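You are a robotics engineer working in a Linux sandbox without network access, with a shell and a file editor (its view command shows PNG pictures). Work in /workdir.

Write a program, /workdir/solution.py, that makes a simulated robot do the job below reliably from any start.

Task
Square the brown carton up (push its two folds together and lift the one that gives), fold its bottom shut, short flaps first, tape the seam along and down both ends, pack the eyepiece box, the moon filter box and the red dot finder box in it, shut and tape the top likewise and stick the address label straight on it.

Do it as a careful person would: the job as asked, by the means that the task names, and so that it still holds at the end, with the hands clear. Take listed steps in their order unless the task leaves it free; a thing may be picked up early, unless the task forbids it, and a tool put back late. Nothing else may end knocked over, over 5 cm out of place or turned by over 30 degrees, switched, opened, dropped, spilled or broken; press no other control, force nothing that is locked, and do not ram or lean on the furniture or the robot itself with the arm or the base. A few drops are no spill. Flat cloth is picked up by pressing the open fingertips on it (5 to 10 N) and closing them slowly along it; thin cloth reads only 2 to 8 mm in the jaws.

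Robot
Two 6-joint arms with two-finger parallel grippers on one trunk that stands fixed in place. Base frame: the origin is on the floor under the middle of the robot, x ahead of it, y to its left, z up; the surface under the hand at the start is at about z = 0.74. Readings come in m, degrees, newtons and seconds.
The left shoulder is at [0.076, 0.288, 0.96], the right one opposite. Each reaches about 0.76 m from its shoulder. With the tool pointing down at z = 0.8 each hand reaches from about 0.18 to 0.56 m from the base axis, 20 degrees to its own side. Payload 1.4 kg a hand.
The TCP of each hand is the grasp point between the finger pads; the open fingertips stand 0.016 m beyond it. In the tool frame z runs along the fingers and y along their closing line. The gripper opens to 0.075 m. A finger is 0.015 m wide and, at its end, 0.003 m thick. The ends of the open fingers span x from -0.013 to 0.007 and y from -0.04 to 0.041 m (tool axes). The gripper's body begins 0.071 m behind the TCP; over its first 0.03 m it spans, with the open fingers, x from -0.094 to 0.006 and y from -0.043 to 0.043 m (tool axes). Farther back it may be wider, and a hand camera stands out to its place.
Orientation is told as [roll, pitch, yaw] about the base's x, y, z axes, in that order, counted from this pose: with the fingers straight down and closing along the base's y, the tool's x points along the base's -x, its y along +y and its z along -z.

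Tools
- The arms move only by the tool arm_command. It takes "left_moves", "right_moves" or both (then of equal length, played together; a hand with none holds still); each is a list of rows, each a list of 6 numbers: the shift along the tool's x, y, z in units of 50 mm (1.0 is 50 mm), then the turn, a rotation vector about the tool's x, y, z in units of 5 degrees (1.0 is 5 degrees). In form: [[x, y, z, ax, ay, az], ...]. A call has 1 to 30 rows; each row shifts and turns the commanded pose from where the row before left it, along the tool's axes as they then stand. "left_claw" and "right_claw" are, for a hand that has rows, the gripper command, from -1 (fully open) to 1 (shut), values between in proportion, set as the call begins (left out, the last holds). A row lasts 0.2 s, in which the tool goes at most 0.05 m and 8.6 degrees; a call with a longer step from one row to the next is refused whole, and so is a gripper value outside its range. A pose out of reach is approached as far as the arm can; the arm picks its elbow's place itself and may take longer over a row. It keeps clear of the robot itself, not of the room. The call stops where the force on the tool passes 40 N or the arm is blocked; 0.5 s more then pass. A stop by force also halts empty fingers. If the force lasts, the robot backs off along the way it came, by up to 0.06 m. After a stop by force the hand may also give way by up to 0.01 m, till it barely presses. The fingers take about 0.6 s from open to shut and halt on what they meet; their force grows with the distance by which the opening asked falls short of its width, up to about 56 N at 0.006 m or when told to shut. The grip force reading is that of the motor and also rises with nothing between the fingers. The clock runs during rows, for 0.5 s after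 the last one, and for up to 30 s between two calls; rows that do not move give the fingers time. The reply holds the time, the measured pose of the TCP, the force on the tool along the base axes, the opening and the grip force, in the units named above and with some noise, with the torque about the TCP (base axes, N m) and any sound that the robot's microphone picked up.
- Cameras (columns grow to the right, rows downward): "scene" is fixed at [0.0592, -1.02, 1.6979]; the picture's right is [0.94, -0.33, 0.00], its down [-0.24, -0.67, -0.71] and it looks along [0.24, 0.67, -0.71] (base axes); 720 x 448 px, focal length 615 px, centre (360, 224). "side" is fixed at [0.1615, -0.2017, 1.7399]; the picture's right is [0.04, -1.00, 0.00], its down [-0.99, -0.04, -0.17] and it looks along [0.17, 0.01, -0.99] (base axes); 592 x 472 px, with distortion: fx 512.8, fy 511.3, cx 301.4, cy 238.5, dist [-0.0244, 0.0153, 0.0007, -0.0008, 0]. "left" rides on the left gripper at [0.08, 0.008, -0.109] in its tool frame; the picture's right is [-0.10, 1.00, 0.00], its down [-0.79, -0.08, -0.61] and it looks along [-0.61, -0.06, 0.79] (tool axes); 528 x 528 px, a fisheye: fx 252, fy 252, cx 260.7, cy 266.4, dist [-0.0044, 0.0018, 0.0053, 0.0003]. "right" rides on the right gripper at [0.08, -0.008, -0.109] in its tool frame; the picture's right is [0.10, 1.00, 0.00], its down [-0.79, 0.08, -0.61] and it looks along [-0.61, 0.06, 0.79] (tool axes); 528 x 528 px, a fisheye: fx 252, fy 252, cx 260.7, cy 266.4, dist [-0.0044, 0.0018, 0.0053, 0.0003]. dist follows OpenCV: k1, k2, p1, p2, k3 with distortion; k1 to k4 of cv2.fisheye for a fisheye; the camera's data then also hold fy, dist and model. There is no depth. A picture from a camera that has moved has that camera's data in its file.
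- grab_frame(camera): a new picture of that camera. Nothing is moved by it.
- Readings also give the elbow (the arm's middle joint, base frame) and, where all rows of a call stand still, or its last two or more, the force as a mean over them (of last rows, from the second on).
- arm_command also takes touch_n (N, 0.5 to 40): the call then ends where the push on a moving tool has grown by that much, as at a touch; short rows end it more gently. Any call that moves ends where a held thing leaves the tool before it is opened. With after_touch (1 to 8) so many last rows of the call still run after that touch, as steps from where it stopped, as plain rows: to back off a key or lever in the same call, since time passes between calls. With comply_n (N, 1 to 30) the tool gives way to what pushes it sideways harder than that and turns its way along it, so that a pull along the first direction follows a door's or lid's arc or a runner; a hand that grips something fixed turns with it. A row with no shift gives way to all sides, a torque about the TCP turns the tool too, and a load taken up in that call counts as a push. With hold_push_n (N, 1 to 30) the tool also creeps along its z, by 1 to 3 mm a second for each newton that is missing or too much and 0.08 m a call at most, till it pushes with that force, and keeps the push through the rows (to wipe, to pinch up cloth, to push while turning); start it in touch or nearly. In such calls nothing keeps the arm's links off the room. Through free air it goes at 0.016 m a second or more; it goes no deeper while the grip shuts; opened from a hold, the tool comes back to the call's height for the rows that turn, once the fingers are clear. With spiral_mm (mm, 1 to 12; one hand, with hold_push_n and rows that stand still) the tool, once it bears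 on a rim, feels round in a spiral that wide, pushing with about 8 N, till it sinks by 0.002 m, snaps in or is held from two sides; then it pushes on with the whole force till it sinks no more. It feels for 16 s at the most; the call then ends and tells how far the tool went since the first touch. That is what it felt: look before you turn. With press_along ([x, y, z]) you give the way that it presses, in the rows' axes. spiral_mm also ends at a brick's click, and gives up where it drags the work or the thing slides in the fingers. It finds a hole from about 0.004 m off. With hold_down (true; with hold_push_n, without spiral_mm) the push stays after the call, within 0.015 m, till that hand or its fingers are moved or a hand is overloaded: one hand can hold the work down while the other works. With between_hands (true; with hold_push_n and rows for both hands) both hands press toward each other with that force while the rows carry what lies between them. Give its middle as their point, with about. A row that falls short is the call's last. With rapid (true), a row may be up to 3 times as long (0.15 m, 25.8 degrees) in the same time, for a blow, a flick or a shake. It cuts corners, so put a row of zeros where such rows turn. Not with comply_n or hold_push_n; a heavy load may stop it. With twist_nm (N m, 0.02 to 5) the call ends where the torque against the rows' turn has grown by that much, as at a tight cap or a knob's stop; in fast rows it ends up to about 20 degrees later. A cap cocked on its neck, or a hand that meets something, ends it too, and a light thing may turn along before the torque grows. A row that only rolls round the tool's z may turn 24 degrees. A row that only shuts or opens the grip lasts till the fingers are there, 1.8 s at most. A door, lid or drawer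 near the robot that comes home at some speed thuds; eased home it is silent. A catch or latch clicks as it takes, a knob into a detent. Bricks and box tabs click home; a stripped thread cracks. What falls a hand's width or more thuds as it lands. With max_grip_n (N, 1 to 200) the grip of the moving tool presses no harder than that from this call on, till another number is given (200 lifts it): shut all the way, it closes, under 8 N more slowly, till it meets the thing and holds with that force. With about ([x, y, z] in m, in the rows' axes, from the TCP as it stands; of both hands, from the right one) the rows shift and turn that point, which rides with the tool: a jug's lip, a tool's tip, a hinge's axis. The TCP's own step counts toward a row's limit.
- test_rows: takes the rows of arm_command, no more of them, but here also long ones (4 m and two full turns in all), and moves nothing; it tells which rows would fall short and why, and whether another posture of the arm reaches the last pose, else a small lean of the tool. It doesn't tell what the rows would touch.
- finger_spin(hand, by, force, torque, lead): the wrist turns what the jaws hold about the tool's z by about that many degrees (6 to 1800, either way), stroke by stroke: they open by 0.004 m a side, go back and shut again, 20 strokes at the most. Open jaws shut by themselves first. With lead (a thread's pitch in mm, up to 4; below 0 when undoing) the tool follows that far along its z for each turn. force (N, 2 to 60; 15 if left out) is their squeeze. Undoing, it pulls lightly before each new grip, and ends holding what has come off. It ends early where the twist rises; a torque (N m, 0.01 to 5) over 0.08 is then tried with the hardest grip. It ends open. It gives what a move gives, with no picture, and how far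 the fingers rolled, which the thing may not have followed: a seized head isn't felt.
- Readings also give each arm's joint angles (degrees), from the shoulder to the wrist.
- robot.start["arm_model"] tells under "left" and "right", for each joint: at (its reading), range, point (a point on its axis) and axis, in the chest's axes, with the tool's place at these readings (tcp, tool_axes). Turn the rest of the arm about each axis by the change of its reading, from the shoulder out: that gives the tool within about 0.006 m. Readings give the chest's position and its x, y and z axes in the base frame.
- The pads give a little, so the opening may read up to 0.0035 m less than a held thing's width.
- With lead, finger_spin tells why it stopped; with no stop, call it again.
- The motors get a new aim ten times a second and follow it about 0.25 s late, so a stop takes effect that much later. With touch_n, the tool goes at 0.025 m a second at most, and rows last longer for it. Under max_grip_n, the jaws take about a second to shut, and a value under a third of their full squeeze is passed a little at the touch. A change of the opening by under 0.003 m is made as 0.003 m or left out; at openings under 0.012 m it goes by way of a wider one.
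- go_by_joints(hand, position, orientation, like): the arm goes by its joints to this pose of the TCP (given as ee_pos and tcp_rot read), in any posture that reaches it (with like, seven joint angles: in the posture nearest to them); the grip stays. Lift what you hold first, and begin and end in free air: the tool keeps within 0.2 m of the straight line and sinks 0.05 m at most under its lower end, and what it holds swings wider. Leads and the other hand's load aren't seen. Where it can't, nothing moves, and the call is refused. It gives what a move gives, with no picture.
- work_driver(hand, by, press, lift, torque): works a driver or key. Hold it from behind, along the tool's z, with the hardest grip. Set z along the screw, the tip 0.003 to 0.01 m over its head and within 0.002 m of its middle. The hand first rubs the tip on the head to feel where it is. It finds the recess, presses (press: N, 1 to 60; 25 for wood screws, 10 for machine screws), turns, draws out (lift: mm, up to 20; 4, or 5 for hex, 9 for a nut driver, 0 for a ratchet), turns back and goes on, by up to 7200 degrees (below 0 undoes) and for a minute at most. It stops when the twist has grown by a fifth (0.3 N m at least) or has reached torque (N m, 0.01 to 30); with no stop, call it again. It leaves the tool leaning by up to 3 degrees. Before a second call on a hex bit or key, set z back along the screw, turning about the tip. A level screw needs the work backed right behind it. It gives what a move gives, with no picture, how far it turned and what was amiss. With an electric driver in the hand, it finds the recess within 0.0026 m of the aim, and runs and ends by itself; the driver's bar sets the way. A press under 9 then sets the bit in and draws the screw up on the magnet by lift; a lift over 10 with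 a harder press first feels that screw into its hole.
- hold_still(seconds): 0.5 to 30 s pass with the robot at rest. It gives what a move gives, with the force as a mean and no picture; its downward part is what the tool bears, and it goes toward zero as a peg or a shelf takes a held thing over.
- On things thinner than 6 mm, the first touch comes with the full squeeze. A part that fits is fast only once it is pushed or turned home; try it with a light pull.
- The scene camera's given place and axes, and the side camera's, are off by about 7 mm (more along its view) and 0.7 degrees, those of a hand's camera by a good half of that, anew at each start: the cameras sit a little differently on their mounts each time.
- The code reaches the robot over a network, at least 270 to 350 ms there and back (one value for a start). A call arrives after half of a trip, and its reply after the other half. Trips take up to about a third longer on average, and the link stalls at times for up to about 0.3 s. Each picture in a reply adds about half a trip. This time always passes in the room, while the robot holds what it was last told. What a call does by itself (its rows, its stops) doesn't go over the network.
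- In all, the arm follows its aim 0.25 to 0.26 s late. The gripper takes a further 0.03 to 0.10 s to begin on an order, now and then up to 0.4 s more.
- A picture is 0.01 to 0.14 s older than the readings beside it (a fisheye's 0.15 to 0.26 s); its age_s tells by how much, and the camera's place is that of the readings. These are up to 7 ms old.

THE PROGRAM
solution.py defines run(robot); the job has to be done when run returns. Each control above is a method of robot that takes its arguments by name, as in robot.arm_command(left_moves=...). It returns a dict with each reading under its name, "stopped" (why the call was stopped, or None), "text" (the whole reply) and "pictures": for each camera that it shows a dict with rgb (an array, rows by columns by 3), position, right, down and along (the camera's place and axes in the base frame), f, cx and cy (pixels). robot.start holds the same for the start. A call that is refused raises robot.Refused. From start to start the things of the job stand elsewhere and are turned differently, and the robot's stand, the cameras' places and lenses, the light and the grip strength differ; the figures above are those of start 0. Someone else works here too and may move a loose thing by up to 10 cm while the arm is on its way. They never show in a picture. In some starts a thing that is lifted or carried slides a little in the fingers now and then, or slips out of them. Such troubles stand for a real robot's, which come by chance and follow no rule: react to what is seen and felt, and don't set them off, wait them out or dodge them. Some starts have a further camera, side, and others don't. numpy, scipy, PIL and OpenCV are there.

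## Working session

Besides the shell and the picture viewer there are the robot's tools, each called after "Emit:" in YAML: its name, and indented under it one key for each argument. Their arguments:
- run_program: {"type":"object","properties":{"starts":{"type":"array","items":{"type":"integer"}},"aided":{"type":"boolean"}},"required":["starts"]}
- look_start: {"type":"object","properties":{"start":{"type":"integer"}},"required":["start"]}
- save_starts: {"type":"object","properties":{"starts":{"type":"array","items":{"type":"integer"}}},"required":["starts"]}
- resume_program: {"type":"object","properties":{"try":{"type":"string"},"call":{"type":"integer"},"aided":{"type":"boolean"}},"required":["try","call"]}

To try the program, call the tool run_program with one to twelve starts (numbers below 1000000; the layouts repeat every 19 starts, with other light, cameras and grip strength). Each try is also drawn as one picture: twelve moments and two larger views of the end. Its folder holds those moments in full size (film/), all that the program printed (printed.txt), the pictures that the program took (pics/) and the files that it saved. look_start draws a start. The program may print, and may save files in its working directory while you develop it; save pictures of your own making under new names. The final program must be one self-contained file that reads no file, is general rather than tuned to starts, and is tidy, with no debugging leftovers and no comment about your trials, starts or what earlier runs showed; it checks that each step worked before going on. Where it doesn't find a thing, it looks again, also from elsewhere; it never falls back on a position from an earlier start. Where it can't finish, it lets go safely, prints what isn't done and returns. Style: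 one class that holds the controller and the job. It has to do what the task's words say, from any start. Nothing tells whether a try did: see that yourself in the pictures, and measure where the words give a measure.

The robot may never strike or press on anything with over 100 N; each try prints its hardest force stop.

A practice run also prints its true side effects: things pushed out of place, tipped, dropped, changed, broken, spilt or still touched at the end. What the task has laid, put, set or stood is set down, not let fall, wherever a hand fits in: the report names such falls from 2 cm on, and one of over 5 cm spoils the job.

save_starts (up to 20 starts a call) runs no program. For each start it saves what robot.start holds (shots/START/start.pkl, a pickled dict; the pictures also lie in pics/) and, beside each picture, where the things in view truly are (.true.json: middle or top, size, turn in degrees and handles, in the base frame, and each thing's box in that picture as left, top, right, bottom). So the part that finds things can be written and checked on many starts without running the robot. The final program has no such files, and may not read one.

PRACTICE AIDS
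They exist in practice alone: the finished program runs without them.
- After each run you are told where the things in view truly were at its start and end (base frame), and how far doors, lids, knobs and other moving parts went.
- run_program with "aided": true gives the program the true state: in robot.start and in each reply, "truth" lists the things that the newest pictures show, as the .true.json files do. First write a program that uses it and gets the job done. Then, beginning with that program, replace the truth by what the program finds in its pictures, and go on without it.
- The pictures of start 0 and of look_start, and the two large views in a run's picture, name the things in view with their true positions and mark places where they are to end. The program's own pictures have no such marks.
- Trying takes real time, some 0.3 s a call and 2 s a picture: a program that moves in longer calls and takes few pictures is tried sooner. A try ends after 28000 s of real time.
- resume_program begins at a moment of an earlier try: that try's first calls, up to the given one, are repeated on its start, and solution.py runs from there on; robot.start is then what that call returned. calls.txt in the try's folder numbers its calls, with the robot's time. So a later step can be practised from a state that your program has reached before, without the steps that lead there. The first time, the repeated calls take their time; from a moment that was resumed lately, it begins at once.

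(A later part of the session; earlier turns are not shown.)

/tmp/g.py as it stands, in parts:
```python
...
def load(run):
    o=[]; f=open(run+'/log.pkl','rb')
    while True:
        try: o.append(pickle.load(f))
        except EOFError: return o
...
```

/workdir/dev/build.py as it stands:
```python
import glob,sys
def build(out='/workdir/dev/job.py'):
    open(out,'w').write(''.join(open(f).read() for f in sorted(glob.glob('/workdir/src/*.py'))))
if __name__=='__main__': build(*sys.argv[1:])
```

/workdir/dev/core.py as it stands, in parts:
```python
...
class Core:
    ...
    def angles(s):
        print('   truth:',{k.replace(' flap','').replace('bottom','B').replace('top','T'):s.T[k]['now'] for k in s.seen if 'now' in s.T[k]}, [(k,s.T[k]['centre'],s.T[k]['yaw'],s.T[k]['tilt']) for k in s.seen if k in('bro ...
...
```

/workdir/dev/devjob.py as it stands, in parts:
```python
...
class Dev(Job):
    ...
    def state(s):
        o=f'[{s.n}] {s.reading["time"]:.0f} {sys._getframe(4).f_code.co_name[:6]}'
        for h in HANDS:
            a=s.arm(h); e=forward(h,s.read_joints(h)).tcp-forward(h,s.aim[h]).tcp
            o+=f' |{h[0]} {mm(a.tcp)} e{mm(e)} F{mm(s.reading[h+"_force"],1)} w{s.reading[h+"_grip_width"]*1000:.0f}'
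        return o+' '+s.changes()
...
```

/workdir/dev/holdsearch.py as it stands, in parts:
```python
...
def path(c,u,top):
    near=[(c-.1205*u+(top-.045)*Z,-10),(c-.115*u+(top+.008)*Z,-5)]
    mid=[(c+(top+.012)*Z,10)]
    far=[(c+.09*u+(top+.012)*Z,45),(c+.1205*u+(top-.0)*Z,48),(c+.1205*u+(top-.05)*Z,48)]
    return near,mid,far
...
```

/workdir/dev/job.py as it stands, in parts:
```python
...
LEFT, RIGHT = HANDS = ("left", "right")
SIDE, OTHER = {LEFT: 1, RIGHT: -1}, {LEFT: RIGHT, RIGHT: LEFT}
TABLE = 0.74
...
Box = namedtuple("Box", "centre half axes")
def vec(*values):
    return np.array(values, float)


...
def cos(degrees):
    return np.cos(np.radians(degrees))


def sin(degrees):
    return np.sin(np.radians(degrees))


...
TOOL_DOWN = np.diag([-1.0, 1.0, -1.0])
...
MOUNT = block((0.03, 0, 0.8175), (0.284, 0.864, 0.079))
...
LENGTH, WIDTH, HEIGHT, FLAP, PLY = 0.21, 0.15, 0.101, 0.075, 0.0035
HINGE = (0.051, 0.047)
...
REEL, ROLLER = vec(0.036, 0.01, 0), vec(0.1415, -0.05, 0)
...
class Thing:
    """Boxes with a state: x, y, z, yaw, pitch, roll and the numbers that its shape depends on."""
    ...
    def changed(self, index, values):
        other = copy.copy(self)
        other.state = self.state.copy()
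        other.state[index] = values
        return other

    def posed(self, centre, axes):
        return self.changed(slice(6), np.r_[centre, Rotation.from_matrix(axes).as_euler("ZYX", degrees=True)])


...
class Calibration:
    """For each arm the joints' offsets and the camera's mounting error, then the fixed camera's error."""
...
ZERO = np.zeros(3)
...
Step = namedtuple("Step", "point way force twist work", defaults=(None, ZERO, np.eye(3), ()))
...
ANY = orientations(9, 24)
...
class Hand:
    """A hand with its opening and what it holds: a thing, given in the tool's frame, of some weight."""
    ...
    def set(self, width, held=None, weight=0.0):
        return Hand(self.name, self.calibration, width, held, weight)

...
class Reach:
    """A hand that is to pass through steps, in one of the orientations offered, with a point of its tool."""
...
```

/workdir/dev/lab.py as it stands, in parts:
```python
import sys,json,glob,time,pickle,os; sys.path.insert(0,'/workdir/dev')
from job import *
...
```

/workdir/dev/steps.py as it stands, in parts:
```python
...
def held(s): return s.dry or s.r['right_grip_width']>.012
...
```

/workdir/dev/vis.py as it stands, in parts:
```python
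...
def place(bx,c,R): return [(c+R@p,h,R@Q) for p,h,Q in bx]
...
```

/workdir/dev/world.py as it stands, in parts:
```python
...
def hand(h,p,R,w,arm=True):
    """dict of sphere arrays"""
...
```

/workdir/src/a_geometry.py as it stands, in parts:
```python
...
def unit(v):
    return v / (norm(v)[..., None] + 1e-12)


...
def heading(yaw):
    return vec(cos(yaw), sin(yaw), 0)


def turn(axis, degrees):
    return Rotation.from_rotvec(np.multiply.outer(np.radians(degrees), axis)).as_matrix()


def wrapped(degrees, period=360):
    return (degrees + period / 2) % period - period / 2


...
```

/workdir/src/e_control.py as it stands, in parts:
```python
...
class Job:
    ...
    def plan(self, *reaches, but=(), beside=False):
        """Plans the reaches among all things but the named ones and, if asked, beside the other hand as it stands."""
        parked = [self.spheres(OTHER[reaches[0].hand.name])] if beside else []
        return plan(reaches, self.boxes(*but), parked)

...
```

```bash
cd /workdir; cat > src/d2_strokes.py <<'E'


# ---------------------------------------------------------------- what the hands do to the carton

CORNER, FLAPS = 6, 7
FAR, LEFT_END, NEAR, RIGHT_END = range(4)
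GROUND = TABLE + PLY
STANDING, RESTING = TABLE + HINGE[0] + FLAP, TABLE + HINGE[0] + PLY


def lying(carton, corner):
    """The carton on its long wall, with that wall where it is and the next one at this angle."""
    def rise(angle):
        return WIDTH / 2 * (heading(carton.yaw) * cos(angle) + Z * sin(angle))

    return carton.changed([0, 1, 2, CORNER], [*(carton.centre + rise(corner) - rise(carton.state[CORNER])), corner])


def folds(carton):
    """The middles of the fold that stays on the table and of the opposite one, which rises."""
    diagonal = carton.axes @ (LENGTH / 2 * X + WIDTH / 2 * heading(carton.state[CORNER]))
    return carton.centre - diagonal, carton.centre + diagonal


def on_part(carton, index, across, up, force=0.0, gap=0.0):
    """The step that pushes on a wall or an upper flap from outside, at a place measured from its middle."""
    boxes = carton.boxes
    centre, _, axes = boxes[index]
    inward = axes[:, 1] * (1 if index < 4 else -1)
    return Step(centre + axes @ vec(across, 0, up) - (PLY / 2 + gap) * inward, inward, force * inward, work=boxes)


def on_flap(carton, flap, across, radius, force=0.0, gap=0.0):
    return on_part(carton, 4 + flap, across, radius - FLAP / 2, force, gap)


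def leaning(about, angles, axes):
    """Each of the orientations, turned by each of the angles."""
    return (turn(about, np.array(angles, float))[:, None] @ axes).reshape(-1, 3, 3)


BOTH_WAYS = leaning(Z, (0, 180), TOOL_DOWN)


def dragging(hands, carton, target):
    """Two fingertips press on the flat carton and draw it to the target."""
    reaches = []
    for name, along in ((LEFT, -0.1), (RIGHT, 0.11)):
        start, end = (each.centre + along * heading(each.yaw) + 0.005 * Z for each in (carton, target))
        steps = [Step(start + 0.03 * Z, -Z), Step(start, -Z, -7 * Z), Step(end, -Z, -7 * Z + 2.5 * unit(end - start)),
                 Step(end, -Z), Step(end + 0.03 * Z, -Z)]
        reaches.append(Reach(hands[name].set(0), steps, ANY, ((1 + ANY[:, 2, 2]) / 0.15) ** 2))
    return reaches


def squaring(hands, carton, corners, forces):
    """One fingertip on the table stops the low fold, the other pushes the opposite fold towards it and lifts it."""
    along, low = heading(carton.yaw), folds(carton)[0] - PLY * Z
    steps = {LEFT: [Step(low - 0.02 * along + 0.03 * Z, -Z), Step(low - 0.02 * along, -Z)],
             RIGHT: [Step(folds(carton)[1] + 0.02 * along + 0.025 * Z, -Z), Step(low + 0.38 * along, -Z)]}
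    for corner, force in zip(corners, forces):
        opened = lying(carton, corner)
        high = folds(opened)[1]
        push, work = force * unit(high - low), opened.boxes if corner > 50 else ()
        steps[LEFT].append(Step(low + 0.003 * Z, along, push - 2 * Z, work=work))
        steps[RIGHT].append(Step(high - 0.008 * Z, -along, -push))
    across, pitches = np.cross(Z, along), np.arange(-16, 17, 4)
    reaches = []
    for name, lean in ((LEFT, -30), (RIGHT, 5)):
        offered = leaning(along, pitches, turn(across, lean) @ turn(Z, carton.yaw + 90) @ BOTH_WAYS)
        reaches.append(Reach(hands[name].set(0), steps[name], offered, np.repeat(pitches / 8, 2) ** 2, berth=0.008))
    return reaches


def squeezing(hands, cartons, across, up, follow=1.0, force=4.0):
    """Two fingertips take the carton by its short walls, between which it is free to swing, and carry it along."""
    reaches = []
    for name in HANDS:
        wall = LEFT_END if cartons[0].axes[1, 0] * SIDE[name] > 0 else RIGHT_END
        side, steps = 1 if wall == LEFT_END else -1, []
        for carton, gap in zip([cartons[0], *cartons, cartons[-1]], [0.025] + [0] * len(cartons) + [0.025]):
            step = on_part(carton, wall, side * across, up, 0, gap)
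            along = side * carton.axes[:, 0]
            steps.append(step._replace(force=(0.45 * Z - force * along) * (gap == 0),
                                       twist=turn(Z, follow * wrapped(carton.yaw - cartons[0].yaw)),
                                       work=[Box(step.point + (0.1 + gap) * step.way, vec(0.1, 0.16, 0.16),
                                                 carton.boxes[wall].axes @ turn(Z, 90))]))
        reaches.append(Reach(hands[name].set(0), steps, ANY))
    return reaches


def tucking(hands, carton, pusher, flap, held, angles, forces):
    """One hand pinches a long flap, the other folds a short flap in, pushing close to the wall that is held."""
    toward = 1 if (held - flap) % 4 == 1 else -1
    steps = [on_flap(carton, flap, 0.058 * toward, 0.062, gap=0.025)]
    for angle, force in zip(angles, forces):
        across = toward * np.interp(angle, (40, 110), (0.058, 0.03))
        steps.append(on_flap(carton.changed(FLAPS + flap, angle), flap, across, 0.062, force))
    centre, _, axes = carton.boxes[4 + held]
    pinch = centre + axes @ vec(0.035 * toward, 0, 0.018)
    pitches = np.arange(-70, 71, 7)
    offered = leaning(axes[:, 1], pitches, turn(Z, carton.yaw) @ BOTH_WAYS)
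    return [Reach(hands[pusher].set(0), steps, ANY, berth=0.008),
            Reach(hands[OTHER[pusher]].set(0.045), [Step(pinch + 0.045 * Z, work=carton.boxes), Step(pinch, work=carton.boxes)],
                  offered)]


def folding(hands, carton, flaps, angles, forces, radius, across=0.0):
    """The two hands fold opposite flaps in together, so that their pushes cancel."""
    reaches, indices = [], [FLAPS + flap for flap in flaps]
    for name, flap in zip(HANDS, flaps):
        steps = [on_flap(carton, flap, across, radius, gap=0.025)]
        steps += [on_flap(carton.changed(indices, angle), flap, across, radius, force) for angle, force in zip(angles, forces)]
        reaches.append(Reach(hands[name].set(0), steps, ANY, berth=0.008))
    return reaches
E
git mv 2>/dev/null; mv src/d2_strokes.py src/e_strokes.py; mv src/e_control.py src/f_control.py; python dev/build.py
cat > /tmp/i.py <<'E'
import sys; sys.path.insert(0,'/workdir/dev')
from lab import *
np.set_printoptions(precision=1)
L=pickle.load(open('dev/layouts.pkl','rb')); cal=Calibration(); hands={h:Hand(h,cal) for h in HANDS}
def stand(x,y,psi,fl=(0,0,0,0),z=STANDING,W=88): return Thing(carton_parts,(x,y,z),psi,shape=[W,*fl]+[0 if z==STANDING else 90]*4)
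def desc(r):
    if r.axes is None: return '-'
    z=r.axes[:,2]; x=r.axes[:,0]; return f'{r.cost:.1f}/t{np.degrees(np.arccos(-z[2])):.0f}a{np.degrees(np.arctan2(-z[1],-z[0])):.0f}c{np.degrees(np.arctan2(x[1],x[0])):.0f}'
if __name__=='__main__':
  boxes=[MOUNT]+L[4]['table'].boxes
  for x,y in((.40,-.12),(.48,-.12)):
    for psi in(90,110,125,140):
        t0=time.time(); o=f'{x} {y} {psi}'
        c=stand(x,y,psi)
        for pusher,flap,held in((LEFT,LEFT_END,FAR),(RIGHT,RIGHT_END,NEAR),(LEFT,LEFT_END,NEAR),(RIGHT,RIGHT_END,FAR)):
            r=tucking(hands,c,pusher,flap,held,(0,30,60,110),(2,7,7,5)); o+=f' |{plan(r,boxes):.1f}'
        r=folding(hands,stand(x,y,psi,(0,60,0,60)),(LEFT_END,RIGHT_END),(90,120,146),(3,3,4),.055); o+=f' over {plan(r,boxes):.1f} '+' '.join(map(desc,r))
        r=folding(hands,c,(LEFT_END,RIGHT_END),(0,30,60,110),(2,7,7,5),.06); o+=f' short {plan(r,boxes):.1f}'
        for fl in((FAR,NEAR),(NEAR,FAR)):
            r=folding(hands,stand(x,y,psi,(0,85,0,85)),fl,(0,25,55,90),(2,8,9,5),.06); o+=f' long {plan(r,boxes):.1f} '+' '.join(map(desc,r))
        r=squeezing(hands,[c,c.changed(2,c.centre[2]+.12)],.018,-.072,force=5); o+=f' flip {plan(r,boxes):.1f} '+' '.join(map(desc,r))
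        print(o,round(time.time()-t0,1))
E
python /tmp/i.py
```

```text
0.4 -0.12 90 |1.6 |0.0 |0.0 |0.0 over 4.3 0.0/t27a90c90 4.3/t36a-106c-105 short 0.0 long 2.7 2.7/t72a90c163 0.0/t27a-130c-102 long 0.3 0.0/t63a105c30 0.3/t36a-121c-101 flip 0.0 0.0/t63a105c171 0.0/t63a-100c-157 2.0
0.4 -0.12 110 |inf |0.0 |inf |0.0 over 4.9 0.0/t27a130c119 4.9/t36a-121c-138 short 0.0 long 0.0 0.0/t63a95c167 0.0/t45a-116c-122 long 0.3 0.0/t63a147c65 0.3/t27a-130c-102 flip 0.0 0.0/t63a85c-176 0.0/t63a-121c164 1.7
0.4 -0.12 125 |inf |0.0 |3.1 |0.0 over 8.1 0.0/t27a90c90 8.1/t36a-106c-123 short 0.0 long 0.0 0.0/t54a112c148 0.0/t27a-110c164 long 0.5 0.0/t63a157c142 0.5/t45a-103c-160 flip 0.0 0.0/t36a98c26 0.0/t54a-101c72 2.1
0.4 -0.12 140 |35.9 |0.0 |0.0 |0.0 over 3.2 3.2/t36a113c139 0.0/t27a170c148 short 0.1 long 0.0 0.0/t63a95c167 0.0/t27a-130c-152 long 14.5 0.0/t63a157c98 14.5/t63a-100c-111 flip 0.5 0.5/t45a103c50 0.1/t63a-100c-169 2.8
0.48 -0.12 90 |inf |0.0 |0.0 |inf over 7.5 2.1/t27a110c88 5.5/t36a-137c-153 short 0.0 long 8.1 8.1/t81a95c144 0.0/t63a147c122 long 0.4 0.0/t63a116c43 0.4/t45a-116c-101 flip 0.0 0.0/t54a124c-158 0.0/t54a-101c135 2.0
0.48 -0.12 110 |inf |0.0 |inf |0.0 over 4.9 0.0/t27a130c119 4.9/t36a-121c-138 short 0.0 long 0.9 0.9/t72a99c166 0.0/t45a-141c156 long 0.4 0.0/t63a167c-119 0.4/t36a-153c-168 flip 0.0 0.0/t63a85c39 0.0/t54a-112c162 1.8
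0.48 -0.12 125 |inf |0.2 |6.5 |0.0 over 5.6 0.0/t27a130c119 5.6/t36a-106c-123 short 0.0 long 0.0 0.0/t72a90c49 0.0/t45a-154c-61 long 24.3 23.9/t81a141c63 0.4/t36a-168c-114 flip 0.0 0.0/t63a95c26 0.0/t54a-101c72 2.3
0.48 -0.12 140 |inf |1.8 |0.3 |0.8 over 14.2 0.0/t27a130c119 14.2/t45a-103c-126 short 0.2 long 0.0 0.0/t72a99c44 0.0/t45a-103c166 long 23.7 23.4/t81a178c90 0.3/t36a-168c-88 flip 6.5 0.0/t63a85c23 6.5/t63a-100c-157 3.0
```

```bash
cd /workdir; cat >> src/e_strokes.py <<'E'


# ---------------------------------------------------------------- what the hands do with the tape gun and the goods

GUN_WEIGHT, HANDLE, ROLLER_RADIUS = 4.5, 0.022, 0.012
TAPING_GRIP = vec(-0.05, -0.018, -0.005), turn(Y, -10) @ BOTH_WAYS[1]
TURNING_GRIP = vec(-0.085, -0.018, -0.005), BOTH_WAYS[0]
END, TOP = LENGTH / 2 + PLY + ROLLER_RADIUS, HINGE[0] + PLY + ROLLER_RADIUS


def in_tool(thing, tcp, axes):
    return thing.posed((thing.centre - tcp) @ axes, axes.T @ thing.axes)


def at_gun(hand, guns, grip):
    """Down to the handle of the gun where it lies first, and up from there and from each further place."""
    steps = [Step(gun.centre + gun.axes @ grip[0] + up * Z, twist=gun.axes, work=gun.boxes) for gun in guns for up in (0.08, 0)]
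    return Reach(hand.set(0.052), steps, grip[1][None])


def roller_step(carton, along, up, tilt, push=0.0, press=0.0):
    """The gun's roller along the seam from the middle and above the top; the gun leans forward by the tilt."""
    seam, level = heading(carton.yaw), turn(Z, carton.yaw)
    return Step(carton.centre + along * seam + (TOP + up) * Z, None, push * seam - press * Z,
                level @ turn(Y, tilt) @ np.column_stack([-Z, -X, Y]))


def taping(hands, carton):
    """The gun's way up the first end and on, with the other hand on both flaps; then the rest, with it beside the seam."""
    gun = hands[RIGHT]
    if not gun.held:
        gun = gun.set(HANDLE, in_tool(Thing(gun_parts, ZERO), *TAPING_GRIP), GUN_WEIGHT)

    def rolling(*steps):
        return Reach(gun, [roller_step(carton, *step) for step in steps], gun.held.axes.T[None],
                     at=gun.held.centre + gun.held.axes @ ROLLER)

    level, shut = turn(Z, carton.yaw), carton.changed(slice(FLAPS, FLAPS + 4), 90).boxes
    astride, beside = (carton.centre + level @ vec(x, y, HINGE[0] + PLY) for x, y in ((0.055, 0), (0.01, -0.042)))
    waiting = Step(beside + level @ vec(0, -0.06, 0.04), -Z)
    return ([rolling((-END - 0.025, -0.07, -10), (-END, -0.07, -10, 6), (-END, -0.02, -10, 6), (-0.04, 0, 0, 1, 7)),
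             Reach(hands[LEFT].set(0.063), [Step(astride + 0.07 * Z, -Z), Step(astride, -Z, -14 * Z, work=shut)],
                   leaning(level[:, 1], range(-60, 61, 6), level @ BOTH_WAYS))],
            [rolling((-0.04, 0, 0, 1, 7), (0.02, 0, 20, 1, 7), (0.075, 0, 42, 1, 7), (0.075, 0, 42, 1, 7), (END, 0, 42),
                     (END, -0.075, 42, -5), (END, -0.07, 22, -4), (END + 0.025, -0.06, 30), (END + 0.025, 0.03, 20)),
             Reach(hands[LEFT].set(0), [waiting] * 3 + [Step(beside + 0.02 * Z, -Z), Step(beside, -Z, -13 * Z, work=shut)], ANY)])


def packing(hand, box, target, work):
    """Ways to take the box by its upper sides and to lower it to the target, among the boxes of the work."""
    size, pitches = box.state[6:], np.arange(-40, 41, 5)
    offered = leaning(X, pitches, turn(Z, 90) @ BOTH_WAYS)
    for along, flip in itertools.product(np.linspace(-1, 1, 5) * (size[1] / 2 - 0.012), (0, 180)):
        end, grip = target.changed(3, target.yaw + flip), vec(0, along, size[2] / 2 - 0.015)
        steps = [Step(each.centre + each.axes @ grip + up * Z, -Z, twist=each.axes, work=boxes)
                 for each, up, boxes in ((box, 0.06, ()), (box, 0, ()), (end, 0.09, work), (end, 0.003, work))]
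        yield Reach(hand.set(size[0] + 0.008), steps, offered, np.repeat(pitches / 30, 2) ** 2 + (along / 0.03) ** 2, berth=0.008)
E
python dev/build.py; cat > /tmp/j.py <<'E'
import sys; sys.path.insert(0,'/tmp')
from i import *
boxes=[MOUNT]+L[4]['table'].boxes
for z in(STANDING,RESTING):
  for psi in(115,125,135,145):
    o=f'{z:.2f} psi {psi}'
    for y in(-.2,-.12,-.04):
        o+=f'  y{y}:'
        for x in(.34,.38,.42,.46,.50,.54):
            a,b=taping(hands,stand(x,y,psi,z=z)); c=plan(a,boxes)+plan(b,boxes); o+=f'{c:4.0f}' if c<99 else '   -'
    print(o)
E
time python /tmp/j.py
```

```text
0.87 psi 115  y-0.2:   1   1   5   -   -   -  y-0.12:   1  16   -   -   -   -  y-0.04:   -   -   -   -   -   -
0.87 psi 125  y-0.2:   3   4   5   9  23   -  y-0.12:   0   0   0   0   2  26  y-0.04:   0   1  14   -   -   -
0.87 psi 135  y-0.2:   -   -   -   -  24  43  y-0.12:   1   1   1   0   2   8  y-0.04:   0   0   0   0   0   1
0.87 psi 145  y-0.2:   -   -   -   -   -   -  y-0.12:   -   -   -   5   4   -  y-0.04:   0   0   0   0   0   -
0.79 psi 115  y-0.2:   -   -   6  11   -   -  y-0.12:   -   2  15   -   -   -  y-0.04:   -   -   -   -   -   -
0.79 psi 125  y-0.2:   -   -   -   -  20  41  y-0.12:   5   3   1   0   4  15  y-0.04:   2   0   0   1   -   -
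0.79 psi 135  y-0.2:   -   -   -   -   -   -  y-0.12:   -   -   -   3   2   5  y-0.04:   0   0   0   0   0   0
0.79 psi 145  y-0.2:   -   -   -   -   -   -  y-0.12:   -   -   -   -   -   9  y-0.04:   5   4   2   1   0   0
real	0m27.821s
user	0m25.440s
sys	0m2.544s
```

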